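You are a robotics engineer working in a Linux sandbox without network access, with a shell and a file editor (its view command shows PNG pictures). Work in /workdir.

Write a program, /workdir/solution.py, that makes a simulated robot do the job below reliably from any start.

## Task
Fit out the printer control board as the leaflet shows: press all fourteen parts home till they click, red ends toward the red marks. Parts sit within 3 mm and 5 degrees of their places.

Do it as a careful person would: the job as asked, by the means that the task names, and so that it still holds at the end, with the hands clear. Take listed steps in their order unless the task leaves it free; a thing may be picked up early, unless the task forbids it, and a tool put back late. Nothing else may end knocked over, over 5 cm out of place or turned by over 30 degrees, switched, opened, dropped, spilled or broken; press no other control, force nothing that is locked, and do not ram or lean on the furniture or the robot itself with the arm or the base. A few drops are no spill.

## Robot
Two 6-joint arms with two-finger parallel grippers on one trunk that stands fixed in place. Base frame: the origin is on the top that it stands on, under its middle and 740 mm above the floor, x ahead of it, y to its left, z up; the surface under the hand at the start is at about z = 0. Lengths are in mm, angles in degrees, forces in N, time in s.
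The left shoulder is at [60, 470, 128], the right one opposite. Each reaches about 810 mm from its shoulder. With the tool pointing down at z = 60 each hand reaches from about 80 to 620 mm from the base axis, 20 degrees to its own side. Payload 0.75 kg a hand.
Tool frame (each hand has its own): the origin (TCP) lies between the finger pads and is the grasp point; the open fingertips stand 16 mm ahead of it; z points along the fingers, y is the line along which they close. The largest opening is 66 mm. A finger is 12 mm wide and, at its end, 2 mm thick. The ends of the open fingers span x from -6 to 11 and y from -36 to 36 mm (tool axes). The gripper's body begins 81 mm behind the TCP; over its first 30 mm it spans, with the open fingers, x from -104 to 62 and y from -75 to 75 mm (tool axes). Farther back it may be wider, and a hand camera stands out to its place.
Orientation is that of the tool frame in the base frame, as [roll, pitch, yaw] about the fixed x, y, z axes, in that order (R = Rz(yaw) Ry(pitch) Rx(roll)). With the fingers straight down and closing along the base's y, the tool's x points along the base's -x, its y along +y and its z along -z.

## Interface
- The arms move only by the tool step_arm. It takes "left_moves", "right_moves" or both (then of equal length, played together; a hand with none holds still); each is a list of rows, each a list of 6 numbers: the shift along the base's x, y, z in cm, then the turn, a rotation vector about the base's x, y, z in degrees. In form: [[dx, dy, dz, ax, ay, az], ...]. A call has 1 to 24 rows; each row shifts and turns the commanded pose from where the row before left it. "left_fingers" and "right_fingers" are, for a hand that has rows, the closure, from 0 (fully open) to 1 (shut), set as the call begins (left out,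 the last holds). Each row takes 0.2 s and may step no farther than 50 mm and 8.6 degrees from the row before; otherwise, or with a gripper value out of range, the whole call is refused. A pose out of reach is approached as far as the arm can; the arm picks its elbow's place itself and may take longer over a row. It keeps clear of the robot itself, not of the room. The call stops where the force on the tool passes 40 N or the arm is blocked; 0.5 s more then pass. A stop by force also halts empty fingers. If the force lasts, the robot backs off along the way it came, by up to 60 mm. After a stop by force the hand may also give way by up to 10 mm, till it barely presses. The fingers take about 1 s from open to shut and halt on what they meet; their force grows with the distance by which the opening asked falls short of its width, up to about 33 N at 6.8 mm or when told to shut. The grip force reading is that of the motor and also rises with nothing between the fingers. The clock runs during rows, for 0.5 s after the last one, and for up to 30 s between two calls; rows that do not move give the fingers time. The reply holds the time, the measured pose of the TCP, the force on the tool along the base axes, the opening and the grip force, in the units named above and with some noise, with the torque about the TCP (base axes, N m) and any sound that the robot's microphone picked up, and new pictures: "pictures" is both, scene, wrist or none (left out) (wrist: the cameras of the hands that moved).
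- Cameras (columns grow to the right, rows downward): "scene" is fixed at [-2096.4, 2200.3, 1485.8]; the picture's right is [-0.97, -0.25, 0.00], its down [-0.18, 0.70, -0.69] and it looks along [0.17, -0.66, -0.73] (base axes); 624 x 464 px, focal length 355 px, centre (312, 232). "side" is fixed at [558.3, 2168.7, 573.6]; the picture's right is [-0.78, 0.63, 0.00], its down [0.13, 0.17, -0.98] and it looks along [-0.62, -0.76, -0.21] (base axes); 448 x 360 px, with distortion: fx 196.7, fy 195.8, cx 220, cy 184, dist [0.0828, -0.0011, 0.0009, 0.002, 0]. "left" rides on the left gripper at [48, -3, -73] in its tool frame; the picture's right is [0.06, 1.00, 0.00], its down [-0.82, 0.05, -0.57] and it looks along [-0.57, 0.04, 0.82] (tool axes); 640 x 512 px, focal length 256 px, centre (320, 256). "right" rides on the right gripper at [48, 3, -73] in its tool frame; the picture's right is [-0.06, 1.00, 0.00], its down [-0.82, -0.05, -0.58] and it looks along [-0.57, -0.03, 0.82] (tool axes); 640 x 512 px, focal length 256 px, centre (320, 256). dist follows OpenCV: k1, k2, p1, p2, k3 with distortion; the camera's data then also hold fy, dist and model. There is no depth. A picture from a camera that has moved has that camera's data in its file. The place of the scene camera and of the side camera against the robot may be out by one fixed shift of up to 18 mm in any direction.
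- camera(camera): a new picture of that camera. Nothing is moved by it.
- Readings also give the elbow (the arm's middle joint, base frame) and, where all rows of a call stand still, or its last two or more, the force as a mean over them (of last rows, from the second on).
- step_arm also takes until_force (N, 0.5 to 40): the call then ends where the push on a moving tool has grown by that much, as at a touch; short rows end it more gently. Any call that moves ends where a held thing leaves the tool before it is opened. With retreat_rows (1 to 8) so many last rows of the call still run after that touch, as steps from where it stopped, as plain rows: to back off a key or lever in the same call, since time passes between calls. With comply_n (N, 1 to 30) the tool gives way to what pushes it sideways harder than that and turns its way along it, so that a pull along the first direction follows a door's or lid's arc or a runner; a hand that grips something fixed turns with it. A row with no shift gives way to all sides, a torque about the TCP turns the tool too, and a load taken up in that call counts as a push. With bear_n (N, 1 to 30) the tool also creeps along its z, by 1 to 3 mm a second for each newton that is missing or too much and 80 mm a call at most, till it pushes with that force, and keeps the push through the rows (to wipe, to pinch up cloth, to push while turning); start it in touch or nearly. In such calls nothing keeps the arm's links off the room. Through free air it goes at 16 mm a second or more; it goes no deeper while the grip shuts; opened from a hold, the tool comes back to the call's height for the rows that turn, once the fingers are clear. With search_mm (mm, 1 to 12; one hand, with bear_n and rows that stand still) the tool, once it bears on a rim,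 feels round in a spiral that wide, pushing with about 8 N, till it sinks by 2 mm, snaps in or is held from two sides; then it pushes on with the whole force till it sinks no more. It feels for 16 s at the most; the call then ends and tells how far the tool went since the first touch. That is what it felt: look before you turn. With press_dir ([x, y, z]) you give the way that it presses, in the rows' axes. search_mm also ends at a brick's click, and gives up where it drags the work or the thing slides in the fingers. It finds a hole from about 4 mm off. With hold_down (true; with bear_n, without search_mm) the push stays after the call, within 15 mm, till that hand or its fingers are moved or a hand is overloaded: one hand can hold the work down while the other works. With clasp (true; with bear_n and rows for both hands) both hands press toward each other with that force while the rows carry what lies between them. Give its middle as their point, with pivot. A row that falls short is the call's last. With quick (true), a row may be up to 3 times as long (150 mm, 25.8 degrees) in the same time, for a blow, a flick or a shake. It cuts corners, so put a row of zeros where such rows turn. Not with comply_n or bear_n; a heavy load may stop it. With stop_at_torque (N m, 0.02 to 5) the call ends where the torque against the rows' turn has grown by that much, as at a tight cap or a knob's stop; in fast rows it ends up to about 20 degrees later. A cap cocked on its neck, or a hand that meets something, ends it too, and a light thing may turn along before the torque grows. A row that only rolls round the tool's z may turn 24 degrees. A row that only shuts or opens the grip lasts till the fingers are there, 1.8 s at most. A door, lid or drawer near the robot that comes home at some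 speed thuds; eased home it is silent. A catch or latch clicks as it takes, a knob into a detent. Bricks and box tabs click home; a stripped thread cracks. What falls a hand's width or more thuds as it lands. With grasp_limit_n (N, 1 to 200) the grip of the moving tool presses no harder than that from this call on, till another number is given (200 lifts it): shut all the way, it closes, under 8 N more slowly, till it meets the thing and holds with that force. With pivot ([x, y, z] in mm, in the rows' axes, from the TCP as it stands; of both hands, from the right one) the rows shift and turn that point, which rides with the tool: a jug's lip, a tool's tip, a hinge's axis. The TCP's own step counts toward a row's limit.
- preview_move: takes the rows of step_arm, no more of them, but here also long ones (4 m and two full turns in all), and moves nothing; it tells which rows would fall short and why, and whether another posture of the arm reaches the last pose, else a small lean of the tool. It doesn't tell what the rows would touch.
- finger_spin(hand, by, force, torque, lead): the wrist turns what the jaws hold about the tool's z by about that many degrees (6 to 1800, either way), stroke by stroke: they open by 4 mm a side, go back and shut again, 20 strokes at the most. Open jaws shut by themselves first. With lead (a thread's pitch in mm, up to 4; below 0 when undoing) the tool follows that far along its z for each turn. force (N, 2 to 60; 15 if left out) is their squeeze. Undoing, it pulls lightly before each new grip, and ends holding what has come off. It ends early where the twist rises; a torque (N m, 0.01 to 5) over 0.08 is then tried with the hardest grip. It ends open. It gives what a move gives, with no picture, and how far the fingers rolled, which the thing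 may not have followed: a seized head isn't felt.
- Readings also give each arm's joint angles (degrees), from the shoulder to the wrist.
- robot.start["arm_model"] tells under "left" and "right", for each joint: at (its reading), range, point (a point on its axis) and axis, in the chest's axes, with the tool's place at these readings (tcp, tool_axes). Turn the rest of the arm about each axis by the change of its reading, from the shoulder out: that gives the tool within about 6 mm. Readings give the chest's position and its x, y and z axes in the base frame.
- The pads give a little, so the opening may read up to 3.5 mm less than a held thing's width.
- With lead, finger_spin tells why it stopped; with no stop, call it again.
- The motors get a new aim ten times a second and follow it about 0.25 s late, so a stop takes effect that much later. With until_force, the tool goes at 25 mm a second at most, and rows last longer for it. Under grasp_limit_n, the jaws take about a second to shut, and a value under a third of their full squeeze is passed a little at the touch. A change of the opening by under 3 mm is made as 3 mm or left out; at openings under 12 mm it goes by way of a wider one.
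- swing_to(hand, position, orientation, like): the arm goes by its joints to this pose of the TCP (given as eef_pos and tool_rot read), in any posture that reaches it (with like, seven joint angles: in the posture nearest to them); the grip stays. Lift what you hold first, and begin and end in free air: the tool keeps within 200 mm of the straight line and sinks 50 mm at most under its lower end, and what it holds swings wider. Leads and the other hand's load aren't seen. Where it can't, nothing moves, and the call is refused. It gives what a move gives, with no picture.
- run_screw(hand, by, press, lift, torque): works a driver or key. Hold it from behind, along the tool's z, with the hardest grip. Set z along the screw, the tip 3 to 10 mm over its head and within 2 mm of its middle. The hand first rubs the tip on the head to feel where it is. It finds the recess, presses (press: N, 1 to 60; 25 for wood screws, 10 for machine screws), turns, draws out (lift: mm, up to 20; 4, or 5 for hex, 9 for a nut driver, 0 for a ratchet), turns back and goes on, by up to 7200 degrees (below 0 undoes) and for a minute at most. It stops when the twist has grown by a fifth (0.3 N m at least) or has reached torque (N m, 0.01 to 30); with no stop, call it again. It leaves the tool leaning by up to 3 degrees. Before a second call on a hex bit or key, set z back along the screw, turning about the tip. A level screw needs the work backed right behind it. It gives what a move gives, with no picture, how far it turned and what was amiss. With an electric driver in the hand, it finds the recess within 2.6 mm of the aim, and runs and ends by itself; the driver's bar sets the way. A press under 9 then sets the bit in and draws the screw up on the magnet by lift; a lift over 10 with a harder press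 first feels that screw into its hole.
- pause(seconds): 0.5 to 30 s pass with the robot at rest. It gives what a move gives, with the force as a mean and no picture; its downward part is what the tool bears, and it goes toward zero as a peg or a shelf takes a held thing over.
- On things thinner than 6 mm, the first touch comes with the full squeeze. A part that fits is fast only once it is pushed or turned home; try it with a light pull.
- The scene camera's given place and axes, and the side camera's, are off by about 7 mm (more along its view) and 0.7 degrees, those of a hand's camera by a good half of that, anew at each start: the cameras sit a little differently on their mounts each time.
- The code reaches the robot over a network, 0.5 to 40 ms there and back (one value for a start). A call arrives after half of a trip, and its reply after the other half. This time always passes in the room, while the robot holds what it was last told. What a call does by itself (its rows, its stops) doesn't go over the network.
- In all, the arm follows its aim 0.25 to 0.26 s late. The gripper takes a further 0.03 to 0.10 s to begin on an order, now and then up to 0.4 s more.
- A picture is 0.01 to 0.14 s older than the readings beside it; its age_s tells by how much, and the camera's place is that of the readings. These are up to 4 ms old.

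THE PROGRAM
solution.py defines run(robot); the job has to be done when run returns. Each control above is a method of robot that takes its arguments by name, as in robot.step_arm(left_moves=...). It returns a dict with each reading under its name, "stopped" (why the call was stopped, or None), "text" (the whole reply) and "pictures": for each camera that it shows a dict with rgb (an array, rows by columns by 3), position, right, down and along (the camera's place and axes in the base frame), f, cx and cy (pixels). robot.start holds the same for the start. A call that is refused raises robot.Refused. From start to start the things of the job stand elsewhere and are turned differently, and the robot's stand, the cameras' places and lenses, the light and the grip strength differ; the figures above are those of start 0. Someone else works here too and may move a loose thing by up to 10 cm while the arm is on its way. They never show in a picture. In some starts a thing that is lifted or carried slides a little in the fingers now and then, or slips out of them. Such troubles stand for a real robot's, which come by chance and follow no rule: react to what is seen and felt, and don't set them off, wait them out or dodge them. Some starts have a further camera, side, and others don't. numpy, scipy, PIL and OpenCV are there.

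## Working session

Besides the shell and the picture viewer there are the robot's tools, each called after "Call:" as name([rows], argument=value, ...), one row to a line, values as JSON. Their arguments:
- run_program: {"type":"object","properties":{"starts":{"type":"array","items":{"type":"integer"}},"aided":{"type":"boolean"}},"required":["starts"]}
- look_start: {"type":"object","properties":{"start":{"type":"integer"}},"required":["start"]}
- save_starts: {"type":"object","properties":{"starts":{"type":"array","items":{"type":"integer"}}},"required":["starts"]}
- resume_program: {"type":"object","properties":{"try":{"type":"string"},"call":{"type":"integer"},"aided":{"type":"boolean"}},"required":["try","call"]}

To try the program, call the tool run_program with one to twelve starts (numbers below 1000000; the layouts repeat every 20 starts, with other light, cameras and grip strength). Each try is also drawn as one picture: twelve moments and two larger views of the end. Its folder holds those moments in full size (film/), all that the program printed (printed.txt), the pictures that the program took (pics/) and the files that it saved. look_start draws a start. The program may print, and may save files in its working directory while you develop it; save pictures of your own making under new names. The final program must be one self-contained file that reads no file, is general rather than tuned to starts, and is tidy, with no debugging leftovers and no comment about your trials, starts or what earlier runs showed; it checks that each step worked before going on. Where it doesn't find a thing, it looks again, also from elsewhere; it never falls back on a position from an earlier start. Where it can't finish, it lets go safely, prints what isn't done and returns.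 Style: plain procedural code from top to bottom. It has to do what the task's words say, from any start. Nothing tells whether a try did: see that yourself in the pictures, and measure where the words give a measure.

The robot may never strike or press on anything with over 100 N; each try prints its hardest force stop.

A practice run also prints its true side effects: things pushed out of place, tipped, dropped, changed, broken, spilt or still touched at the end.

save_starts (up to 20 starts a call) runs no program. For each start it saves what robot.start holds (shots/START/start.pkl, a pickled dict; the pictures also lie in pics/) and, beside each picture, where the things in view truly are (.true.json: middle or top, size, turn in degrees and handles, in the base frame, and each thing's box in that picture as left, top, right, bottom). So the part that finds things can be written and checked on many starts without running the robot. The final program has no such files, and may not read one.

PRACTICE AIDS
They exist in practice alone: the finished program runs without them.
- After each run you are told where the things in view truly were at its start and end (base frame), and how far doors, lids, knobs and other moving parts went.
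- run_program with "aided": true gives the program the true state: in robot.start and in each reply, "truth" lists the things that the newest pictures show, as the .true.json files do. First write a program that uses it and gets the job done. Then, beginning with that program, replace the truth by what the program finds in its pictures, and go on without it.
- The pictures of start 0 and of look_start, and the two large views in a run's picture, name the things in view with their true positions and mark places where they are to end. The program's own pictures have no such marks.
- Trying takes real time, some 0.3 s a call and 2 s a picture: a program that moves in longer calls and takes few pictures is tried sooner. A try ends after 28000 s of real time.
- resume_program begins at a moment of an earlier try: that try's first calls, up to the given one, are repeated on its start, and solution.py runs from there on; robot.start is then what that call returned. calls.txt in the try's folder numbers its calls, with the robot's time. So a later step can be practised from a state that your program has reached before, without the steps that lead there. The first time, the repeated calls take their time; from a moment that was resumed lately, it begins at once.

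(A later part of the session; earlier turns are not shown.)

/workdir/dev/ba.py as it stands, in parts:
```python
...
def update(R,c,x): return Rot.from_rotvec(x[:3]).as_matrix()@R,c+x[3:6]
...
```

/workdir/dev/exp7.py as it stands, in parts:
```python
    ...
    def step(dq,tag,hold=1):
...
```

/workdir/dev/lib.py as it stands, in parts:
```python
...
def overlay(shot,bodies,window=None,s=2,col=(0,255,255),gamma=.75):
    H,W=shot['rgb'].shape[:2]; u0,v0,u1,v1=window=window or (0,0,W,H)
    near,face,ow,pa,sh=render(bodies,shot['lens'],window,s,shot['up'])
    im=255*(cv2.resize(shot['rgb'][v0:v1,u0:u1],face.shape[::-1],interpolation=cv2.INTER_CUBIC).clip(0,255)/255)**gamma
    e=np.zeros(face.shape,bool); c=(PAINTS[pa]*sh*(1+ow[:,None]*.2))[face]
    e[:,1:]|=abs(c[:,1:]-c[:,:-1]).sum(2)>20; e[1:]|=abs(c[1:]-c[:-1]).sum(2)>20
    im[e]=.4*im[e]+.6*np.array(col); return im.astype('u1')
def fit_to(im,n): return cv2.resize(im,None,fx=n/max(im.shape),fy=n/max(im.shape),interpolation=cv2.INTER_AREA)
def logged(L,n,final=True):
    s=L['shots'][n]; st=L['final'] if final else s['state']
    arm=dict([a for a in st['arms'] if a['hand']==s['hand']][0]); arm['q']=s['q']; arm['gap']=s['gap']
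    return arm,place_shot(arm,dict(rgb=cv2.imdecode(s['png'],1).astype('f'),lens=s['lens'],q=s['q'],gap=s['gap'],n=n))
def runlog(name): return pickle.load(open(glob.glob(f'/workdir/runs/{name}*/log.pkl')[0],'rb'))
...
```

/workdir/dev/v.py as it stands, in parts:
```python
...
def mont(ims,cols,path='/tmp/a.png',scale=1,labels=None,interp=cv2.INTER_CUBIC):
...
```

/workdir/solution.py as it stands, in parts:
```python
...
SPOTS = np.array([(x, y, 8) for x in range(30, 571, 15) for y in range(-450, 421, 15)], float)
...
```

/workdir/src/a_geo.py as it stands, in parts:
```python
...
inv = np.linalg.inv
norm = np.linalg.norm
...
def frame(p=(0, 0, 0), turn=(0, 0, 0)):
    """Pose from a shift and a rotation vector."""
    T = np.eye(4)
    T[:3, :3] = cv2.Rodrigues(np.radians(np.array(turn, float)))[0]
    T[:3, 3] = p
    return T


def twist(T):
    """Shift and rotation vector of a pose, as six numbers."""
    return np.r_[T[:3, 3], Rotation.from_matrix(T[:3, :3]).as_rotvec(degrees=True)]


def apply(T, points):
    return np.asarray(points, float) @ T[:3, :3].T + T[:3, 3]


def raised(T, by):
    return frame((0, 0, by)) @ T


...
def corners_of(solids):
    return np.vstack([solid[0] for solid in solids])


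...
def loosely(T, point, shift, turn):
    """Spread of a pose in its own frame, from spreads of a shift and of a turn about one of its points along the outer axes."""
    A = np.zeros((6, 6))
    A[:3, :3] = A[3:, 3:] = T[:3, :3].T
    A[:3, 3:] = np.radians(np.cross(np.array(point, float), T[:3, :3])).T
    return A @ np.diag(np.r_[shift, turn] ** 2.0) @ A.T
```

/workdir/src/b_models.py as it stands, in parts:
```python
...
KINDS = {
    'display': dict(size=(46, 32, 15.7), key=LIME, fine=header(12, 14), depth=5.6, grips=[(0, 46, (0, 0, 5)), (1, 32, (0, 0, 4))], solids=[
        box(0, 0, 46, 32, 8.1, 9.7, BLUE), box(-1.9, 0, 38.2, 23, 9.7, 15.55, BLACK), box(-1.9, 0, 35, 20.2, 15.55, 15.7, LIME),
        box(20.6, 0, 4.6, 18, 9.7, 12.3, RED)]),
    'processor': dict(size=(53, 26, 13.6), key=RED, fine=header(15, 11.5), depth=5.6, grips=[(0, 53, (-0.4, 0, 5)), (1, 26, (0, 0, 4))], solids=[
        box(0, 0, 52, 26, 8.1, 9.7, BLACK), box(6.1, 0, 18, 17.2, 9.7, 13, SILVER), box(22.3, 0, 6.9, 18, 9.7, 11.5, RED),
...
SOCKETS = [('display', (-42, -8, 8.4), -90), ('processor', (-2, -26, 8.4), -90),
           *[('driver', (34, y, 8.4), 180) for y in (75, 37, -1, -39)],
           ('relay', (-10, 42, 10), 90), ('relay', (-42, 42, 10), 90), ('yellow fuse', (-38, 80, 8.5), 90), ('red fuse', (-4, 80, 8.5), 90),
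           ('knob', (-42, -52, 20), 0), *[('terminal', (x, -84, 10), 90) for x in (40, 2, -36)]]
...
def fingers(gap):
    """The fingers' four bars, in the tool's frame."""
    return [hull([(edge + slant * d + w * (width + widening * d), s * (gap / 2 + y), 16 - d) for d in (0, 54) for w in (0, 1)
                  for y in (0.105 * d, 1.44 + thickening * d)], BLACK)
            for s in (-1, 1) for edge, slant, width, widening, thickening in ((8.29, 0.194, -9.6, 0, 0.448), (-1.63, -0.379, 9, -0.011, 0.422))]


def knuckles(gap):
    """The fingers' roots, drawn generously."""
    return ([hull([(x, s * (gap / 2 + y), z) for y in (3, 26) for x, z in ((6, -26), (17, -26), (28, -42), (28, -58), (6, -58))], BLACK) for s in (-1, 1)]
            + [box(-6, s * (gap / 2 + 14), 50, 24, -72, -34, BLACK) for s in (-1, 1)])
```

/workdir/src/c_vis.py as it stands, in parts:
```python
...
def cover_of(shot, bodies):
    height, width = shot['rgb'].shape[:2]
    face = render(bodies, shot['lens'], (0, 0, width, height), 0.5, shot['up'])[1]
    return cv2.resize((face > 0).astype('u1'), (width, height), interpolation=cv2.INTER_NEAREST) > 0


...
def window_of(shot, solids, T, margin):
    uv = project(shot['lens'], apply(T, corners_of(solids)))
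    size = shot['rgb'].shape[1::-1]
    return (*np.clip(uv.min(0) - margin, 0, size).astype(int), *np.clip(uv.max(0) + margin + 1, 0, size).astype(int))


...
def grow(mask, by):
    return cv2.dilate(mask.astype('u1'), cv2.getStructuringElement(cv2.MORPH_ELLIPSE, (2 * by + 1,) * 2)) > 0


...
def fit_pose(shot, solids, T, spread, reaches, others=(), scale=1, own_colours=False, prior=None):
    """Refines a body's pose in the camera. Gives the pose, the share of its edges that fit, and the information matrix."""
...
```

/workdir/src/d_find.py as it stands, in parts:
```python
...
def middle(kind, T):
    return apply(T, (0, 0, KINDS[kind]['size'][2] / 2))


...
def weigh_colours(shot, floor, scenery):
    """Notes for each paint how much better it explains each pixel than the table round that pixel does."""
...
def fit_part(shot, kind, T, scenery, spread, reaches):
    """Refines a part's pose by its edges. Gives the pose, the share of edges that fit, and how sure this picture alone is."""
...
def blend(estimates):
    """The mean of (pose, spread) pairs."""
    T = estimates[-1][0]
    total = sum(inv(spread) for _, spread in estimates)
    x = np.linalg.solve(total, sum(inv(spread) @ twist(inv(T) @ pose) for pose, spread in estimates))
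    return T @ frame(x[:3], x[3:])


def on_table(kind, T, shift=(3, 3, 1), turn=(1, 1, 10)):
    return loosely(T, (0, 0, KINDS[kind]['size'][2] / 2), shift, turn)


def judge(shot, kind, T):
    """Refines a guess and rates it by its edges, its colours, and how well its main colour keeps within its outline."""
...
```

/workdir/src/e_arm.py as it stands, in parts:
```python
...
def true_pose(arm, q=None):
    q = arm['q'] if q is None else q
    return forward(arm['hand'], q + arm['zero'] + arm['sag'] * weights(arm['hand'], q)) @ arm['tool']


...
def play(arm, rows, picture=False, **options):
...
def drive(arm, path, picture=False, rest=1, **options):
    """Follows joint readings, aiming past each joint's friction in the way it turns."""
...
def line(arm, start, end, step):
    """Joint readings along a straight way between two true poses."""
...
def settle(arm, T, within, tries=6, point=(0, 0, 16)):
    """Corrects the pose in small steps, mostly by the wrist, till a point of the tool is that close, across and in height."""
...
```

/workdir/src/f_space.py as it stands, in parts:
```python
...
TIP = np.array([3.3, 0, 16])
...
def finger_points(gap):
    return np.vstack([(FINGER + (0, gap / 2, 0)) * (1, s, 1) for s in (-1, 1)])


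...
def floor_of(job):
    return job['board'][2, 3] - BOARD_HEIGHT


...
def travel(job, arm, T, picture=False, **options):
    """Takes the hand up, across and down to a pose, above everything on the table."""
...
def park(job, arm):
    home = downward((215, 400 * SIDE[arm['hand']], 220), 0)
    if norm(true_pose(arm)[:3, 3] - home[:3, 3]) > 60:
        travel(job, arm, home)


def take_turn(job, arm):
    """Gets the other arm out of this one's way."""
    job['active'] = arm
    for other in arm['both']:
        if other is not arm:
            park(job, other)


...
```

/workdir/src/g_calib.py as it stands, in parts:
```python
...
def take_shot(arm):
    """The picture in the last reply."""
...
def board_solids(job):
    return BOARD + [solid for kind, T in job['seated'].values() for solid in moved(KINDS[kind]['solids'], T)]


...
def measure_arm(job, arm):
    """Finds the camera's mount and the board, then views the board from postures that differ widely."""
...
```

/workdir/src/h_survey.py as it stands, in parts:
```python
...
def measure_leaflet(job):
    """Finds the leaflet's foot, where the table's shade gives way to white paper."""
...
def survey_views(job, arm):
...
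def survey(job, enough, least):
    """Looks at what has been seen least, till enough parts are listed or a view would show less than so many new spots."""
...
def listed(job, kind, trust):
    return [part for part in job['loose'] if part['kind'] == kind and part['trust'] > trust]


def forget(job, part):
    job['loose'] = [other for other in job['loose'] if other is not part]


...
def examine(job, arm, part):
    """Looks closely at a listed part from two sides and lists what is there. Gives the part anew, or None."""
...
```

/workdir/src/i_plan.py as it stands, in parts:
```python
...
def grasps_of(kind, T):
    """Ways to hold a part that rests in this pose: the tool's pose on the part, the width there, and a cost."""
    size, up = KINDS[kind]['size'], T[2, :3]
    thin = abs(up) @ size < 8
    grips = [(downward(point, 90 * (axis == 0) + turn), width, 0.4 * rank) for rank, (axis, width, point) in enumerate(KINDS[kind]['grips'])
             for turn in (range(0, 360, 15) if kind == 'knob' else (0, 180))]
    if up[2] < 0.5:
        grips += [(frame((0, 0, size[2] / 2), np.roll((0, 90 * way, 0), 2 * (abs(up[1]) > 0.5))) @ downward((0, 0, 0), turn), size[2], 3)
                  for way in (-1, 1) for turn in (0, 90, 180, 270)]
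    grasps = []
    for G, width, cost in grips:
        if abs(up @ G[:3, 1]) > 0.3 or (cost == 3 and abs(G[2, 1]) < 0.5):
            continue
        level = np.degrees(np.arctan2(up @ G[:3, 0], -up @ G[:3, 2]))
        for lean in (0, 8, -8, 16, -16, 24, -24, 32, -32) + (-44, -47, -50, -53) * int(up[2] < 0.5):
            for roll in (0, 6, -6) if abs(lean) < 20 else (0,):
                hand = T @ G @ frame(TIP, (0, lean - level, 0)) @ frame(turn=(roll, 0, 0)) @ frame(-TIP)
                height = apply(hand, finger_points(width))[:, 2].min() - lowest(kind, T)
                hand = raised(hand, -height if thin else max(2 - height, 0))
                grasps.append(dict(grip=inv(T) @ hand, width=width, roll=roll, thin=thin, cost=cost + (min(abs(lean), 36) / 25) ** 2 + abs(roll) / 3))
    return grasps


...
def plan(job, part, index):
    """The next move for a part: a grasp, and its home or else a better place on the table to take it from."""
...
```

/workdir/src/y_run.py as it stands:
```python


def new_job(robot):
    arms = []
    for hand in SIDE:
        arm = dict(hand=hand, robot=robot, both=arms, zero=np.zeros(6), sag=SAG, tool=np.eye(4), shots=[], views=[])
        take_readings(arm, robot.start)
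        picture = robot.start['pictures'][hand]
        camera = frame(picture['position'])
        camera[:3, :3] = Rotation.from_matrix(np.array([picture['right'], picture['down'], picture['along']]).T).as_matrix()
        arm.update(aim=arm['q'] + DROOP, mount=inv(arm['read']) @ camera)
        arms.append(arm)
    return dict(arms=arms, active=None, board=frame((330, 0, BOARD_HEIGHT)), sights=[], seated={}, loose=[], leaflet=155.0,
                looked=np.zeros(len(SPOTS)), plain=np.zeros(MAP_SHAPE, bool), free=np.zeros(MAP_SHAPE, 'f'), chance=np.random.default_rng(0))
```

```bash
cd /workdir && python3 - <<'E'
p='src/i_plan.py'; s=open(p).read()
s=s.replace("grasps.append(dict(grip=inv(T) @ hand, width=width, roll=roll, thin=thin, cost=","grasps.append(dict(grip=inv(T) @ hand, square=G, width=width, roll=roll, thin=thin,\n                                   cost=")
open(p,'w').write(s)
E
cat > src/j_hand.py <<'E'


# Taking, setting down and pressing home.

REST = [[0.0] * 6]


def opening(arm, gap):
    return {arm['hand'] + '_fingers': float(np.clip(1 - gap / 66, 0, 1))}


def shift_by(arm, T, step=4, **options):
    return drive(arm, line(arm, true_pose(arm), T, step), **options)


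def in_fingers(held, shift, turn):
    """Spread of a held part's pose, which can slide and turn between the pads."""
    return loosely(held['pose'], apply(inv(held['pose']), TIP), (shift, 0.15, shift), (0.8, turn, 0.8))


def still_held(arm, held):
    return arm['gap'] > min(held['width'] - 5, 8)


def watch_held(job, arm, held, shot):
    """Follows the held part's pose in the hand. Tells whether it is seen there."""
    kind, tool, C = held['kind'], true_pose(arm), inv(shot['pose'])
    bare = dict(shot, hidden=grow(cover_of(shot, [(knuckles(arm['gap']), inv(arm['mount']))]), 3))
    scenery = [(fingers(arm['gap'] + 0.8), inv(arm['mount']))]
    fits = [fit_part(bare, kind, tool @ held['pose'], scenery, in_fingers(held, 1.5, 3), (5, 3, 2))]
    if fits[0][1] < 0.75 * held.get('edges', 0.6):
        for x, z, turn in [(x, z, 0) for x in (-3, 0, 3) for z in (-3, 0, 3)] + [(0, 0, turn) for turn in (-30, -20, -10, 10, 20, 30)]:
            guess = frame(TIP + (x, 0, z), (0, turn, 0)) @ frame(-TIP) @ held['pose']
            fits.append(fit_part(bare, kind, tool @ guess, scenery, in_fingers(held, 4, 8), (8, 5, 3, 2)))
    T, edges, doubt = max(fits, key=lambda fit: fit[1])
    seen = inv(tool) @ T
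    held['debug'] = (edges, twist(inv(frame(TIP)) @ seen @ inv(held['pose']) @ frame(TIP)), len(fits))
    if edges < 0.25:
        return False
    change = twist(inv(held['pose']) @ seen)
    kept = in_fingers(held, 0.6, 1.2)
    slid = change @ inv(kept + doubt) @ change > 14
    held.update(pose=blend([(held['pose'], in_fingers(held, 4, 10) if slid else kept), (seen, doubt)]), edges=edges, slid=slid)
    return True


def pick(job, part, option, sure):
    """Takes a part up. Gives what is held, or None."""
    arm, kind, T = option['arm'], part['kind'], part['pose']
    take_turn(job, arm)
    top = apply(T, corners_of(KINDS[kind]['solids']))[:, 2].max()
    above = top + 9 - apply(T @ option['grip'], finger_points(option['gap']))[:, 2].min()
    if not travel(job, arm, raised(T @ option['grip'], above), picture=True, **opening(arm, option['gap'])):
        return None
    shot = take_shot(arm)
    view = judge(weigh_colours(shot, floor_of(job), [(board_solids(job), inv(shot['pose']) @ job['board'])]), kind, T)
    option['debug'] = view and (view['rating'], twist(view['pose'] @ inv(T))[3:], middle(kind, view['pose']) - middle(kind, T))
    if view and view['rating'] > 4.5:
        T = blend([(T, on_table(kind, T, (1, 1, 0.6), (1, 1, 2))), (view['pose'], view['doubt'])])
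    elif not sure:
        return None
    goal = T @ option['grip']
    settle(arm, raised(goal, above), (1.2, 4), 3)
    shift_by(arm, raised(goal, 1))
    settle(arm, goal, (0.9, 1.0), 4)
    if option['thin']:
        shift_by(arm, raised(goal, -1.5))
    play(arm, REST * 2, picture=True, **opening(arm, 0))
    pose, G = inv(true_pose(arm)) @ T, option['square']
    at = apply(pose @ G, TIP)
    square = Rotation.align_vectors([(0, 1, 0)], [(pose @ G)[:3, 1]])[0].as_rotvec(degrees=True)
    held = dict(kind=kind, width=option['width'], pose=frame(at * (1, 0, 1), square) @ frame(-at) @ pose)
    if -4 < arm['gap'] - option['width'] < 2 and (watch_held(job, arm, held, take_shot(arm)) or sure):
        forget(job, part)
        return held
    let_go(arm, option['gap'])
    return None


def let_go(arm, gap):
    play(arm, REST * 2, **opening(arm, gap))
    shift_by(arm, raised(true_pose(arm), 28), 6)


def set_down(job, arm, held, place):
    """Sets the held part down on the table in this pose and lists it there."""
    travel(job, arm, raised(place @ inv(held['pose']), 20), picture=True)
    if not still_held(arm, held):
        return False
    watch_held(job, arm, held, take_shot(arm))
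    goal = place @ inv(held['pose'])
    shift_by(arm, raised(goal, 3))
    settle(arm, raised(goal, 3), (2, 1.5), 2)
    shift_by(arm, raised(goal, -2), 1.5)
    let_go(arm, held['width'] + 9)
    job['loose'].append(dict(kind=held['kind'], pose=place, trust=20))
    return True


def board_from_here(job, arm, held, shot):
    """The board's pose as this picture shows it."""
    C = inv(shot['pose'])
    others = [(KINDS[held['kind']]['solids'], inv(arm['mount']) @ held['pose'])] if held else []
    seen, edges, _ = fit_pose(shot, board_solids(job), C @ job['board'], [1.5, 1.5, 1.5, 0.4, 0.4, 0.4], (6, 4, 3, 2), others)
    job['debug'] = edges, twist(inv(job['board']) @ shot['pose'] @ seen)
    return shot['pose'] @ seen if edges > 0.25 else job['board']


def bear_down(arm, **options):
    """Presses straight down and eases off. Tells whether a click was heard."""
    reply = play(arm, REST * 2, bear_n=24, press_dir=[0, 0, -1], **options)
    return 'snap' in reply['text']


def press_home(job, arm, held, index, home):
    """Brings the held part over its socket and presses it in. Tells whether it went home."""
    depth = KINDS[held['kind']]['depth']
    travel(job, arm, raised(job['board'] @ home @ inv(held['pose']), depth + 9), picture=True)
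    for attempt in range(3):
        if not still_held(arm, held):
            return False
        shot = take_shot(arm)
        watch_held(job, arm, held, shot)
        goal = board_from_here(job, arm, held, shot) @ home @ inv(held['pose'])
        pins = held['pose'][:3, 3]
        shift_by(arm, raised(goal, depth + 3), 2)
        settle(arm, raised(goal, depth + 3), (0.35, 1.5), 6, pins)
        held['trace'] = [twist(inv(goal @ held['pose']) @ true_pose(arm) @ held['pose'])]
        shift_by(arm, raised(goal, depth - 3), 1.5)
        held['trace'].append(twist(inv(goal @ held['pose']) @ true_pose(arm) @ held['pose']))
        clicked = bear_down(arm, search_mm=3)
        held['trace'].append(twist(inv(goal @ held['pose']) @ true_pose(arm) @ held['pose']))
        report(job, arm, held, clicked)
        if clicked:
            let_go(arm, held['width'] + 6)
            job['seated'][index] = held['kind'], home
            return True
        shift_by(arm, raised(goal, depth + 9), 3, picture=True, rest=3)
    return False
E
cat >> src/y_run.py <<'E'


def place_part(job, index):
    """Finds a part for a socket and brings it home, setting it down for a new grip where that is needed."""
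    kind = SOCKETS[index][0]
    for attempt in range(8):
        survey(job, lambda: listed(job, kind, 8), 15)
        survey(job, lambda: listed(job, kind, 0), 2)
        if not listed(job, kind, 0):
            return False
        part = max(listed(job, kind, 0), key=lambda part: part['trust'])
        place = middle(kind, part['pose'])
        option = plan(job, part, index)
        part = examine(job, option['arm'] if option else job['arms'][int(place[1] < 0)], part)
        if not part:
            job['looked'][norm(SPOTS - place, axis=1) < 120] = 0
            continue
        option = plan(job, part, index)
        held = option and pick(job, part, option, attempt > 2)
        if not held:
            continue
        if 'place' in option:
            set_down(job, option['arm'], held, option['place'])
        elif press_home(job, option['arm'], held, index, option['home']):
            return True
        elif still_held(option['arm'], held):
            set_down(job, option['arm'], held, part['pose'])
    return False


def run(robot):
    job = new_job(robot)
    for arm in job['arms']:
        take_turn(job, arm)
        measure_arm(job, arm)
    measure_leaflet(job)
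    for arm in job['arms']:
        arm['views'] = survey_views(job, arm)
    survey(job, lambda: False, 60)
    for index in range(len(SOCKETS)):
        place_part(job, index)
    for arm in job['arms']:
        park(job, arm)
E
cat > dev/z_log.py <<'E'


import pickle, time, sys
np.set_printoptions(suppress=True, precision=1, linewidth=250)
LOG = dict(shots=[], moves=[], notes=[], plays=[]); COUNT = dict(pics=0, calls=0); SUM = []; OUT = open('trace.txt', 'w')
def say(*a): print(f"[{COUNT['calls']}/{len(LOG['shots']) - 1}]", *a, file=OUT, flush=True)
def wrap(name):
    def deco(fn):
        inner = globals()[name]; globals()[name] = lambda *a, **k: fn(inner, *a, **k)
    return deco
def state_of(job):
    return dict(board=job['board'], leaflet=job['leaflet'], seated=dict(job['seated']), loose=[dict(p) for p in job['loose']], arms=[{k: a[k] for k in ('hand', 'zero', 'sag', 'tool', 'mount')} for a in job['arms']])
def pp(p): return p and f"{p['kind']}{'' if p['pose'][2, 2] > .5 else ' L'} {middle(p['kind'], p['pose'])} t{p['trust']:.1f}"
JOB = []
@wrap('new_job')
def _(inner, robot):
    JOB.append(inner(robot)); step = robot.step_arm
    class R:
        Refused = robot.Refused; start = robot.start
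        def step_arm(self, **k):
            COUNT['calls'] += 1; r = step(**k)
            heard = [l for l in r['text'].split('\n') if 'heard' in l]
            LOG['plays'].append(dict(call=COUNT['calls'], args=k, reply={a: b for a, b in r.items() if a not in ('pictures', 'truth')}))
            if r['stopped'] or heard: say('   ', heard, (r['stopped'] or '')[:170])
            if r['stopped'] and 'bear_n' not in k: SUM.append('!' + r['stopped'][:14])
            return r
    for a in JOB[0]['arms']: a['robot'] = R()
    return JOB[0]
@wrap('take_shot')
def _(inner, arm):
    s = inner(arm); s['n'] = len(LOG['shots'])
    LOG['shots'].append(dict(n=s['n'], call=COUNT['calls'], hand=arm['hand'], q=s['q'], gap=s['gap'], lens=s['lens'], pose=s['pose'], t=arm['reply']['time'], truth=arm['reply'].get('truth'), state=state_of(JOB[0]), png=cv2.imencode('.png', arm['reply']['pictures'][arm['hand']]['rgb'])[1]))
    return s
@wrap('drive')
def _(inner, arm, path, *a, **k):
    q0, aim0, t0 = arm['q'], arm['aim'], arm['reply']['time']; r = inner(arm, path, *a, **k)
    LOG['moves'].append(dict(hand=arm['hand'], q0=q0, aim0=aim0, path=np.array(path), q=arm['q'], aim=arm['aim'], t0=t0, t=arm['reply']['time'], F=arm['force'], ok=r, call=COUNT['calls']))
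    return r
@wrap('examine')
def _(inner, job, arm, part):
    r = inner(job, arm, part); say('examine', arm['hand'], pp(part), '->', pp(r)); LOG['shots'][-1]['found'] = r and dict(r)
    if not r: SUM.append('gone')
    return r
@wrap('pick')
def _(inner, job, part, o, *a):
    say('pick', o['arm']['hand'], 'w', o['width'], 'gap', o['gap'], 'tilt', round(np.degrees(np.arccos(-(part['pose'] @ o['grip'])[2, 2]))), 'cost', round(o['cost'], 1), middle(part['kind'], o['place']) if 'place' in o else 'home')
    r = inner(job, part, o, *a); say(' picked', bool(r), round(o['arm']['gap'], 1), o.get('debug'))
    if not r: SUM.append('nopick')
    elif 'place' in o: SUM.append('stage')
    return r
@wrap('watch_held')
def _(inner, job, arm, held, shot):
    before = held['pose']; r = inner(job, arm, held, shot); d = held['debug']; LOG['shots'][-1]['held'] = dict(held, before=before)
    say('  held', f'{d[0]:.2f}', d[1], d[2], 'SLID' if held.get('slid') else '', 'tip', apply(inv(held['pose']), TIP), 'gap', arm['gap'])
    if held.get('slid'): SUM.append('slid')
    return r
@wrap('board_from_here')
def _(inner, job, *a):
    r = inner(job, *a); say('  board', f"{job['debug'][0]:.2f}", job['debug'][1]); LOG['shots'][-1]['board'] = r; return r
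def report(job, arm, held, clicked):
    say('  press', clicked, *held['trace'], arm['force'])
    if not clicked: SUM.append('noclick')
@wrap('place_part')
def _(inner, job, index, *a):
    say('====', index, SOCKETS[index][0]); SUM.append(f'|{index}'); r = inner(job, index, *a)
    if not r: SUM.append('FAIL')
    return r
@wrap('run')
def _(inner, robot):
    t0 = time.process_time()
    try: inner(robot)
    finally:
        LOG['final'] = state_of(JOB[0]); LOG['job'] = {k: v for k, v in JOB[0].items() if k not in ('arms', 'active')}; pickle.dump(LOG, open('log.pkl', 'wb'))
        print(' '.join(SUM)); print('cpu', round(time.process_time() - t0), 'pics', len(LOG['shots']), 'seated', len(JOB[0]['seated']))
E
./mk dev/z_log.py
```

```text
1519 solution.py
```

Call:
run_program(starts=[4], aided=true)

```text
start 4: the program ran to its end; ended at 1375 s after 524 calls; force stops 3, the hardest at 44 N; side effects: none; picture: runs/014_start4/film.png
truly, at the start (base frame, mm): stepper driver middle [175.0, 170.0, 12.0], turned -155.0 degrees; stepper driver middle [246.0, 374.0, 14.0], turned -114.0 degrees; stepper driver middle [396.0, 249.0, 14.0], turned 38.0 degrees; stepper driver middle [468.0, -34.0, 14.0], turned -154.0 degrees; red fuse middle [213.0, 64.0, 5.0], turned -171.0 degrees; plug-in relay middle [318.0, 281.0, 17.0], turned 170.0 degrees; yellow fuse middle [412.0, -112.0, 8.0], turned -139.0 degrees; plug-in relay middle [407.0, 189.0, 17.0], turned 113.0 degrees; terminal block middle [166.0, -9.0, 12.0], turned -13.0 degrees; terminal block middle [175.0, -156.0, 12.0], turned 166.0 degrees; terminal block middle [293.0, -227.0, 12.0], turned -141.0 degrees; processor module middle [111.0, 8.0, 7.0], turned -28.0 degrees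; display module middle [458.0, 127.0, 10.0], turned -33.0 degrees; menu knob middle [63.0, 130.0, 8.0], turned 164.0 degrees; leaflet middle [619.0, 48.0, 133.0], turned -90.0 degrees; scrap tray middle [350.0, 383.0, 13.0], turned -90.0 degrees
truly, at the end (base frame, mm): stepper driver middle [379.0, 85.0, 34.0], turned -90.0 degrees; stepper driver middle [379.0, 47.0, 34.0], turned -90.0 degrees; stepper driver middle [379.0, 122.0, 34.0], turned -90.0 degrees; stepper driver middle [379.0, 8.0, 34.0], turned -90.0 degrees; red fuse middle [341.0, 128.0, 31.0], turned -90.0 degrees; plug-in relay middle [303.0, 89.0, 37.0], turned -90.0 degrees; yellow fuse middle [307.0, 127.0, 31.0], turned 90.0 degrees; plug-in relay middle [335.0, 90.0, 37.0], turned 90.0 degrees; terminal block middle [385.0, -37.0, 33.0], turned -90.0 degrees; terminal block middle [347.0, -36.0, 33.0], turned 90.0 degrees; terminal block middle [309.0, -36.0, 33.0], turned 90.0 degrees; processor module middle [343.0, 21.0, 29.0], turned -90.0 degrees; display module middle [303.0, 39.0, 29.0], turned -90.0 degrees; menu knob middle [303.0, -5.0, 37.0], turned 164.0 degrees; new gear middle [215.0, 452.0, 9.0], turned -90.0 degrees; scrap tray middle [350.0, 383.0, 13.0], turned -90.0 degrees
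|0 |1 noclick noclick noclick |2 nopick |3 |4 |5 |6 |7 slid noclick noclick noclick slid slid slid |8 !stopped in row nopick !stopped in row stage slid !stopped in row gone slid stage |9 stage |10 |11 |12 |13
cpu 130 pics 137 seated 14
```

```bash
cd /workdir && sed -e 's/  */ /g' -e 's/array//g' -e 's/np.float64//g' runs/014_start4/trace.txt | cut -c1-230 | head -150
```

```text
[41/25] ==== 0 display
[45/27] examine left display [459.4 129.9 8.7] t11.4 -> display [459.5 130.6 9.6] t12.5
[45/27] pick left w 46 gap 61 tilt 0 cost 0.3 home
[52/29] held 0.61 [ 0.3 0.1 0.1 0.5 0.6 -0.1] 1 tip [0. 0. 7.7] gap 44.9
[52/29] picked True 44.9 ((6.986518888102035), ([-0.5, 0.3, 0.1]), ([ 0.1, -0.1, 0.1]))
[54/30] held 0.68 [-0.2 0. 0.1 0.2 -0.6 -0.2] 1 tip [ 0. -0.1 7.6] gap 44.9
[54/30] board 0.68 [ 0.2 0.1 0.2 -0.1 -0.2 -0. ]
[63/30] ['heard: snap'] stopped in row 2 (left hand): it sank and bears again, or is held from two sides; the commanded pose is now the measured one
[63/30] press True [-0.1 -1.1 8.7 -0. 0.1 0. ] [-0.3 0.4 5.2 0.4 -0.1 0. ] [ 0.7 0.7 -1.2 0.9 -1. -0.1] [ 4.1 -5.9 4.5]
[65/30] ==== 1 processor
[67/32] examine left processor [113.6 10.1 7.2] t10.5 -> processor [113.5 9.2 5.7] t9.6
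[67/32] pick left w 26 gap 41 tilt 0 cost 0.5 home
[73/34] held 0.74 [-0.2 0.2 -0.7 0.4 0.6 -0.2] 1 tip [ 0.7 -0.1 9.7] gap 24.2
[73/34] picked True 24.2 ((9.63446741918868), ([ 0.3, 0.4, -0.1]), ([ 0.5, -0.1, -0. ]))
[75/35] held 0.83 [-0. 0.1 0.1 0.1 -0.1 -0.3] 1 tip [ 0.7 -0.1 9.7] gap 24.6
[75/35] board 0.58 [ 0.2 -0.2 0.1 0. -0. -0. ]
[84/35] [] stopped in row 2 (left hand): it sank and bears again, or is held from two sides; the commanded pose is now the measured one
[84/35] press False [-0.7 0.3 7.8 0.4 -0.2 0.1] [ 1.3 0.4 7. 0.2 -0.4 0.1] [ 0.8 -0.6 1.1 0.7 -1.4 -0.2] [ 3. -3.8 2.3]
[85/36] held 0.32 [-1. -0.1 1.1 1. -6.2 -1.3] 16 tip [ 0.3 -0.1 9.5] gap 21.1
[85/36] board 0.61 [ 0.5 -0.2 0.2 0. -0. 0.1]
[91/36] [] stopped in row 2 (left hand): it sank and bears again, or is held from two sides; the commanded pose is now the measured one
[91/36] press False [-0.1 -0.2 7.1 -0.3 0.3 0.2] [-1.1 -0.3 5.7 0.2 0. -0.1] [ 1.5 -0.6 0.5 1.8 -2.4 -0.1] [ 1.5 -1.8 1.4]
[92/37] held 0.30 [-1. 0.2 2.3 0.2 -3.6 0.1] 1 tip [ 0.3 -0.2 9.6] gap 20.7
[92/37] board 0.62 [ 0.3 -0.1 0.1 0. -0. 0. ]
[101/37] [] stopped in row 2 (left hand): it sank and bears again, or is held from two sides; the commanded pose is now the measured one
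[101/37] press False [ 0.2 -0.3 7.7 -0.2 -0.6 -0.1] [ 0.4 -0.3 5.6 0. -0.3 -0.2] [ 1.6 -0.5 0.9 2.1 -1.3 0. ] [-2.8 4.1 -0.9]
[103/38] held 0.33 [-0.1 0. -0.1 0.8 1.2 -1.3] 1 tip [ 0.2 -0.2 9.6] gap 20.7
[109/40] examine left processor [113.5 9.2 5.7] t20.0 -> processor [113.1 11.3 6. ] t9.8
[109/40] pick left w 26 gap 41 tilt 0 cost 0.5 home
[114/42] held 0.74 [-0.4 -0. 0.2 0.2 0.5 0. ] 1 tip [0.6 0. 8.6] gap 25.0
[114/42] picked True 25.0 ((9.027702787084053), ([0.4, 0.5, 0.1]), ([ 0.3, -0. , 0. ]))
[116/43] held 0.71 [ 0.1 0. 0.1 0. -0. -0.2] 1 tip [0.7 0. 8.6] gap 25.0
[116/43] board 0.58 [ 0.2 -0.1 0.1 0. -0.1 -0. ]
[121/43] ['heard: snap'] stopped in row 2 (left hand): it sank and bears again, or is held from two sides; the commanded pose is now the measured one
[121/43] press True [-0.1 -0. 7.9 -0. 0.4 0.3] [-0.4 -0.2 6.2 0.2 -0.1 0.4] [ 2.7 0.4 -2. 1.4 -2.2 -0.2] [ 1.6 -2.3 2.2]
[123/43] ==== 2 driver
[126/45] examine left driver [246.3 376.2 11.8] t11.4 -> driver [246. 376. 11.8] t9.8
[126/45] pick left w 10.1 gap 25.1 tilt 0 cost 0.1 home
[137/46] picked False 25.4 ((8.958562675160188), ([-0.4, 0.3, 0.4]), ([0.4, 0. , 0.4]))
[139/48] examine left driver [396.6 252.1 11.8] t11.0 -> driver [397.1 251.9 12.6] t10.6
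[139/48] pick left w 10.1 gap 25.1 tilt 0 cost 0.4 home
[144/50] held 0.77 [ 0.7 -0. -0.2 -0. 1.7 -0.3] 1 tip [-0.6 0. 13.6] gap 9.0
[144/50] picked True 9.0 ((10.30830083027064), ([0.5, 0.2, 0.2]), ([0.1, 0.3, 0.6]))
[146/51] held 0.80 [ 0.4 -0. -0.6 -0. 0.1 -0.2] 1 tip [-0.5 0. 13.6] gap 9.0
[146/51] board 0.53 [ 0.4 -0.2 0.2 -0. -0.1 -0.1]
[155/51] ['heard: snap'] stopped in row 2 (left hand): it sank and bears again, or is held from two sides; the commanded pose is now the measured one
[155/51] press True [-0.6 0.3 9.6 0.1 0.1 0.1] [ 0. -0.5 1.4 0. 0.2 -0.2] [-0.1 0.3 -0.8 1.5 1.5 -0.2] [-5.1 4.6 -4.3]
[157/51] ==== 3 driver
[159/53] examine left driver [175.9 172.7 11.7] t10.3 -> driver [176.5 172.6 10.4] t10.7
[159/53] pick left w 10.1 gap 25.1 tilt 1 cost 0.1 home
[167/55] held 0.70 [ 0.7 -0. -0.5 -0. 1. -0.1] 1 tip [ 0.5 -0. 13.7] gap 9.0
[167/55] picked True 9.0 ((9.43070965644847), ([-0. , -0.1, 0.3]), ([ 0.2, -0.4, -0. ]))
[169/56] held 0.60 [ 0.2 0. -0.1 -0. 0.3 0.1] 1 tip [ 0.4 -0. 13.7] gap 9.0
[169/56] board 0.54 [ 0.2 -0.2 0.2 -0.1 0.1 0.1]
[178/56] ['heard: snap'] stopped in row 2 (left hand): it sank and bears again, or is held from two sides; the commanded pose is now the measured one
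[178/56] press True [-0.1 -1.3 8.5 -0.2 -0.1 -0.2] [ 0.3 -1.9 5.3 -0.2 -0. -0.1] [-0.3 0.2 -0.5 0.6 0.9 -0.3] [-3.3 3.6 -1.9]
[180/56] ==== 4 driver
[182/58] examine left driver [246. 376. 11.8] t9.8 -> driver [246.3 376.4 11.7] t11.3
[182/58] pick left w 10.1 gap 25.1 tilt 0 cost 0.1 home
[192/60] held 0.71 [ 0.4 0. -1.1 0. 0.5 -0. ] 1 tip [ 0.5 0. 11.9] gap 9.0
[192/60] picked True 9.0 ((8.333190865757192), ([ 0.4, -0. , 0.4]), ([-0.1, -0.1, 0.5]))
[194/61] held 0.63 [ 0. 0. -0.4 -0.2 0.3 0.2] 1 tip [ 0.7 0. 11.8] gap 9.0
[194/61] board 0.53 [ 0.3 -0. 0.3 -0. -0.1 0. ]
[198/61] ['heard: snap'] stopped in row 2 (left hand): it sank and bears again, or is held from two sides; the commanded pose is now the measured one
[198/61] press True [-0. -0.1 8. 0.2 -0.2 -0.1] [ 0. -0.8 3.9 0.1 -0.1 -0.1] [-0.3 0.4 -1.2 1.8 1.3 -0.1] [ 5.8 -6.3 3.6]
[200/61] ==== 5 driver
[205/63] examine right driver [470.9 -28.3 11.9] t9.1 -> driver [470.9 -30.1 12.8] t11.7
[205/63] pick right w 12.7 gap 27.7 tilt 16 cost 0.9 home
[213/65] held 0.72 [ 0.7 -0. -3.1 -0.1 2.4 0.4] 1 tip [-1.7 0.3 16.8] gap 11.7
[213/65] picked True 11.7 ((9.857257054035152), ([-1.1, 1.2, 0.1]), ([-1.1, -0.2, 2.1]))
[214/66] held 0.76 [ 1.3 0. -3.5 -0.2 1.2 0.2] 1 tip [-1.7 0.1 16.6] gap 11.7
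[214/66] board 0.52 [-0.3 0.4 0.1 -0.1 0.1 0.2]
[223/66] ['heard: snap'] stopped in row 2 (right hand): it sank and bears again, or is held from two sides; the commanded pose is now the measured one
[223/66] press True [-1.4 -1. 9.4 -0.2 0.5 -0.2] [-0.5 -0.5 5.4 -0.3 0.1 -0.2] [ 0.2 -1.3 -1.1 -2.2 0.5 -0.1] [-3.8 -4.2 -3.1]
[225/66] ==== 6 relay
[230/68] examine left relay [408.4 191.3 15.4] t10.9 -> relay [408.4 191.6 17.3] t12.8
[230/68] pick left w 22 gap 37 tilt 0 cost 0.2 home
[238/70] held 0.54 [ 0.4 0. -0.9 -0.3 -1.5 0.2] 1 tip [ 0. -0.3 17.3] gap 20.7
[238/70] picked True 20.7 ((9.34380459395817), ([-0.1, 0.7, 0.5]), ([-0.1, 0. , 0.6]))
[239/71] held 0.62 [-0.4 -0. 0.6 -0.1 3.4 0. ] 1 tip [ 0. -0.2 17.3] gap 20.7
[239/71] board 0.54 [ 0.4 -0.1 0.2 -0.1 -0.1 -0. ]
[248/71] ['heard: snap'] stopped in row 2 (left hand): it sank and bears again, or is held from two sides; the commanded pose is now the measured one
[248/71] press True [ 0.7 1. 11.3 -0.2 -0.4 0. ] [ 0.8 2.3 8.2 0.1 -0.1 -0.1] [-0.3 0.2 0.2 -0.4 0.6 -0. ] [-3.8 3.7 -1.8]
[250/71] ==== 7 relay
[252/73] examine left relay [318.3 283.6 15.4] t10.8 -> relay [319. 283.2 16.7] t12.5
[252/73] pick left w 22 gap 37 tilt 0 cost 0.2 home
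[259/75] held 0.41 [ 0.3 0. 1.1 0.1 -31.8 0. ] 16 SLID tip [ 0. 3.6 15.9] gap 20.7
[259/75] picked True 20.7 ((9.420644297746891), ([ 0. , 0.2, -0.6]), ([0.3, 0. , 0.8]))
[261/76] held 0.37 [ 0.2 -0. 0.8 -0.1 3.9 -0.2] 1 tip [-0. 4. 15.9] gap 20.7
[261/76] board 0.58 [ 0.2 -0.1 0. -0.1 -0.1 -0. ]
[264/76] [] stopped in row 2 (left hand): it sank and bears again, or is held from two sides; the commanded pose is now the measured one
[264/76] press False [-0.1 -0.1 10.7 -0.1 0.2 -0.4] [-0. -0.3 5.8 -0.1 -0.2 0.1] [ 0.1 -1.4 2.6 -0.2 -0.7 0.1] [-5. 6.6 -4.7]
[265/77] held 0.35 [-1.1 -0. 0.7 -0.3 -1.4 0.1] 1 tip [-0. 3.6 15.9] gap 20.7
[265/77] board 0.58 [ 0. -0. 0.3 -0.1 -0.1 -0.1]
[274/77] [] stopped in row 2 (left hand): it sank and bears again, or is held from two sides; the commanded pose is now the measured one
[274/77] press False [-0.2 -0.3 10.9 0.1 -0.3 0.1] [ 0. 1. 7.5 0.3 -0.4 0.1] [ 0.2 -0.8 2.3 0.1 -1.1 -0. ] [-3.5 5.2 -3.6]
[275/78] held 0.35 [-0.6 -0.1 0. -0.4 -1.8 -0.1] 1 tip [-0. 3.4 15.9] gap 20.7
[275/78] board 0.58 [-0. 0.2 0.3 -0.1 -0.2 -0.1]
[284/78] [] stopped in row 2 (left hand): it sank and bears again, or is held from two sides; the commanded pose is now the measured one
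[284/78] press False [ 0.3 0.3 12. -0. -0.5 0. ] [ 0.4 1.1 7.4 0.5 -0.4 0.1] [ 0.3 -0.7 2.3 0.1 0. -0. ] [-5. 7.4 -4.5]
[287/79] held 0.46 [-3.8 0.1 -1.2 0.3 14.3 0. ] 16 SLID tip [-0. -0.2 14.4] gap 20.7
[295/81] examine left relay [319. 283.2 16.7] t20.0 -> relay [317.8 284.4 16.9] t12.3
[295/81] pick left w 22 gap 37 tilt 0 cost 0.2 home
[302/83] held 0.42 [ 2.1 0. -0.1 0.1 -31.2 -0.1] 16 SLID tip [-0. 6. 18.8] gap 21.1
[302/83] picked True 21.1 ((9.003183596249103), ([ 0.1, -0.1, -0.2]), ([ 0.5, -0. , 0.3]))
[304/84] held 0.66 [-5.2 -0.1 0.1 0.2 16.4 -0.3] 16 SLID tip [-0. 1.4 17.6] gap 20.7
[304/84] board 0.56 [ 0.1 0. 0.1 -0.1 -0.1 0. ]
[310/84] ['heard: snap'] stopped in row 2 (left hand): it sank and bears again, or is held from two sides; the commanded pose is now the measured one
[310/84] press True [ 0.2 -0. 11.4 0.2 0.1 0. ] [-0.2 -0.9 7.1 0.2 -0.2 0. ] [ 0.2 -0.2 0.8 0.9 -0.9 0. ] [-2.1 3.5 0.5]
[312/84] ==== 8 yellow fuse
[316/86] examine right yellow fuse L [ 413.5 -106. 3.2] t10.0 -> yellow fuse L [ 415.3 -108.3 7.2] t9.9
[316/86] pick right w 19 gap 34 tilt 0 cost 6.5 [ 135. -120. 3.]
[323/87] [] stopped in row 2 (right hand): the force on the tool passed its limit at 44 N (the readings are from after the stop); the commanded pose is now the measured one
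[327/87] picked False 33.9 ((13.077826705523924), ([0.4, 0.2, 0.3]), ([-0.2, 0.1, 1.7]))
[329/89] examine right yellow fuse L [ 415.3 -108.3 7.2] t9.9 -> yellow fuse L [430.6 -95. 5.8] t12.5
[329/89] pick right w 19 gap 34 tilt 0 cost 6.5 [ 135. -120. 3.]
[339/90] [] stopped in row 1 (right hand): the force on the tool passed its limit at 40 N (the readings are from after the stop); the commanded pose is now the measured one
[339/91] held 0.81 [-0.9 0.2 -0.3 0.4 1.1 0.6] 1 tip [-0.1 -3.1 14. ] gap 20.3
[339/91] picked True 20.3 ((11.03045573843888), ([-0.3, 0.1, -0.6]), ([-0.4, -0. , 0.9]))
[341/92] held 0.29 [ 1.6 -0. -3.7 -0.1 26.8 0. ] 16 SLID tip [-0. -5.4 15.4] gap 21.4
[345/92] [] stopped in row 6 (right hand): the force on the tool passed its limit at 41 N (the readings are from after the stop); the commanded pose is now the measured one
[353/94] examine left yellow fuse L [ 135. -120. 3.] t20.0 -> None
[360/98] examine right yellow fuse L [429.6 -96.1 3.1] t12.2 -> yellow fuse L [430.7 -93.9 6.1] t11.2
[360/98] pick right w 19 gap 34 tilt 0 cost 6.5 [ 135. -120. 3.]
[370/100] held 0.83 [-5.8 0. 0.1 0.2 -1.2 -0.6] 16 SLID tip [-0. -1.7 8.5] gap 17.9
[370/100] picked True 17.9 ((12.496254532239549), ([ 0. , -0.1, 0.1]), ([-0.5, 0.7, 0.2]))
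[372/101] held 0.64 [-0.2 0. 1.3 -0. 2. 0.2] 1 tip [-0. -1.5 8.7] gap 17.9
[381/103] examine left yellow fuse L [ 135. -120. 3.] t20.0 -> yellow fuse L [ 135.1 -118.6 2.7] t12.6
[381/103] pick left w 19 gap 34 tilt 50 cost 3.3 home
[390/105] held 0.65 [0.1 0. 0.3 0. 1.2 0. ] 1 tip [ 0. 1.7 12.9] gap 17.9
[390/105] picked True 17.9 ((9.331462709852842), ([ 0.3, -0.8, 0.6]), ([1.4, 0.3, 0.1]))
[392/106] held 0.81 [ 0.3 0. 0.3 -0.1 -1.8 0.2] 1 tip [ 0. 2. 12.9] gap 17.9
[392/106] board 0.61 [ 1. -0.2 -0. -0.1 -0.3 0.1]
[396/106] ['heard: snap'] stopped in row 2 (left hand): it sank and bears again, or is held from two sides; the commanded pose is now the measured one
[396/106] press True [ 0.1 0.1 8.5 -0. 0. -0.2] [-0.8 0. 7. -0.1 0.4 -0.1] [-0.8 -2. 0.5 -2. 1.5 -0.1] [-0.7 1.7 2.1]
[398/106] ==== 9 red fuse
[400/108] examine left red fuse L [214. 66.2 3. ] t11.6 -> red fuse L [215.5 66.4 4.9] t13.6
[400/108] pick left w 19 gap 34 tilt 0 cost 7.0 [225. -60. 3.]
[408/110] held 0.89 [-0.2 0.1 -0. 0.1 0.4 -0.7] 1 tip [ 0. -3.4 13.6] gap 17.9
[408/110] picked True 17.9 ((12.980496772868783), ([-0.1, -0.1, -0.2]), ([-0.1, 0.4, 0.6]))
[410/111] held 0.84 [-0. -0. -0.1 -0.1 -0.4 -0.1] 1 tip [ 0. -3.4 13.7] gap 17.9
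[416/113] examine left red fuse L [225. -60. 3.] t20.0 -> red fuse L [225.1 -60.7 4.7] t14.5
[416/113] pick left w 19 gap 34 tilt 50 cost 3.8 home
[425/115] held 0.66 [-0.8 -0. -0.1 -0.3 0.4 0.4] 1 tip [-0. 1. 13.5] gap 17.6
[425/115] picked True 17.6 ((9.208397983440674), ([ 0.8, -0.2, -1. ]), ([0.2, 1.1, 0.8]))
[427/116] held 0.88 [-0.5 0. 1. 0.1 -1.8 -0. ] 1 tip [ 0. 1. 13.5] gap 17.6
[427/116] board 0.51 [-0. 0.2 -0.4 0. -0.2 0.1]
[434/116] ['heard: snap'] stopped in row 2 (left hand): it sank and bears again, or is held from two sides; the commanded pose is now the measured one
[434/116] press True [ 0.3 -0.2 10.6 0.2 -0.1 0. ] [ 0.1 -0.1 7. 0.1 -0.4 0.1] [ 0.4 0.8 2.1 0.3 -1.3 0.3] [ 7.8 -4.3 4.3]
[436/116] ==== 10 knob
```

```bash
cd /workdir && sed -e 's/  */ /g' -e 's/array//g' -e 's/np.float64//g' runs/014_start4/trace.txt | tail -n +151 | grep -E "press|====|held" | cut -c1-200; cat >> dev/lib.py <<'E'
def show_held(L,n,size=260):
    arm,s=logged(L,n,False); h=L['shots'][n]['held']; b=(KINDS[h['kind']]['solids'],inv(arm['mount'])@h['pose'])
    return fit_to(overlay(s,[b],window_of(s,*b,22),4),size)
def show_part(L,n,part,size=260,margin=25):
    arm,s=logged(L,n,False); b=(KINDS[part['kind']]['solids'],inv(s['pose'])@part['pose'])
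    return fit_to(overlay(s,[b],window_of(s,*b,margin),4),size)
E
cat > dev/t1.py <<'E'
from lib import *
L=runlog('014_start4'); ns=[34,36,70,75,77,83,91,92,100,105,106,116]
ims=[show_held(L,n) for n in ns]; p=L['shots'][86]['found']; ims+=[show_part(L,n,p,margin=50) for n in (85,86,87)]
mont(ims,5,labels=ns+[85,86,87])
E
./py dev/t1.py
```

```text
[443/120] held 0.86 [-0.6 -0. 0.4 0.1 -0.4 -0. ] 1 tip [-0.2 0.8 5. ] gap 16.8
[445/121] held 0.79 [-0.4 -0. 0.6 0.1 -0.2 -0. ] 1 tip [-0.2 0.8 5. ] gap 16.8
[451/121] ['heard: snap'] stopped in row 2 (left hand): it sank and bears again, or is held from two sides; the commanded pose is now the measured one
[451/121] press True [ 0.2 0.3 13.7 -0.3 -0. 0.1] [ 0.3 0.7 8.7 -0.3 -0.3 -0. ] [ 0.3 0. -0.2 -1.6 -1.1 -0.2] [ 1.4 -3.8 1.7]
[453/121] ==== 11 terminal
[465/125] held 0.62 [-0.2 -0.1 0.6 -0.1 0.3 0.1] 1 tip [ 0. 0.6 14.8] gap 16.0
[467/126] held 0.69 [-0.1 0. 0.2 0.1 0.7 -0.1] 1 tip [ 0. 0.6 14.8] gap 16.0
[470/126] ['heard: snap'] stopped in row 2 (right hand): it sank and bears again, or is held from two sides; the commanded pose is now the measured one
[470/126] press True [-0. -0.3 11.3 0.3 0.3 0.1] [ 0.8 -0.8 6.7 -0.2 -0.3 0.1] [ 1. -0.7 -1.2 -2.1 -3. 0.1] [ 0.5 1.4 -0.7]
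[472/126] ==== 12 terminal
[483/130] held 0.57 [-0.4 -0.1 0.6 -0.1 0.3 -0. ] 1 tip [ 0. 0.2 13.4] gap 16.0
[485/131] held 0.67 [-0.2 0.1 0.3 0.3 -0.1 0.1] 1 tip [-0. 0.2 13.4] gap 16.0
[494/131] ['heard: snap'] stopped in row 2 (right hand): it sank and bears again, or is held from two sides; the commanded pose is now the measured one
[494/131] press True [ 0. -0. 11.5 -0.1 -0.5 0. ] [ 2. -1.6 7.7 -0.2 -0.4 0. ] [ 0.6 -0.2 -1.2 -1.2 -2.3 0.1] [-3.6 -6. -4.3]
[496/131] ==== 13 terminal
[509/135] held 0.66 [ 0.2 0. -0.3 0.2 -0.2 -0. ] 1 tip [ 0. -0.9 11.2] gap 16.0
[511/136] held 0.71 [0.1 0. 0.1 0. 0.4 0.1] 1 tip [ 0. -0.9 11.2] gap 16.0
[520/136] ['heard: snap'] stopped in row 2 (right hand): it sank and bears again, or is held from two sides; the commanded pose is now the measured one
[520/136] press True [-0.3 -0.5 12.2 -0.1 0. -0.2] [ 0.2 -0.3 3.3 0. 0.1 -0.2] [-0.5 0.3 -0.8 0.6 0.9 0.1] [-0.7 -2.6 -1.3]
```

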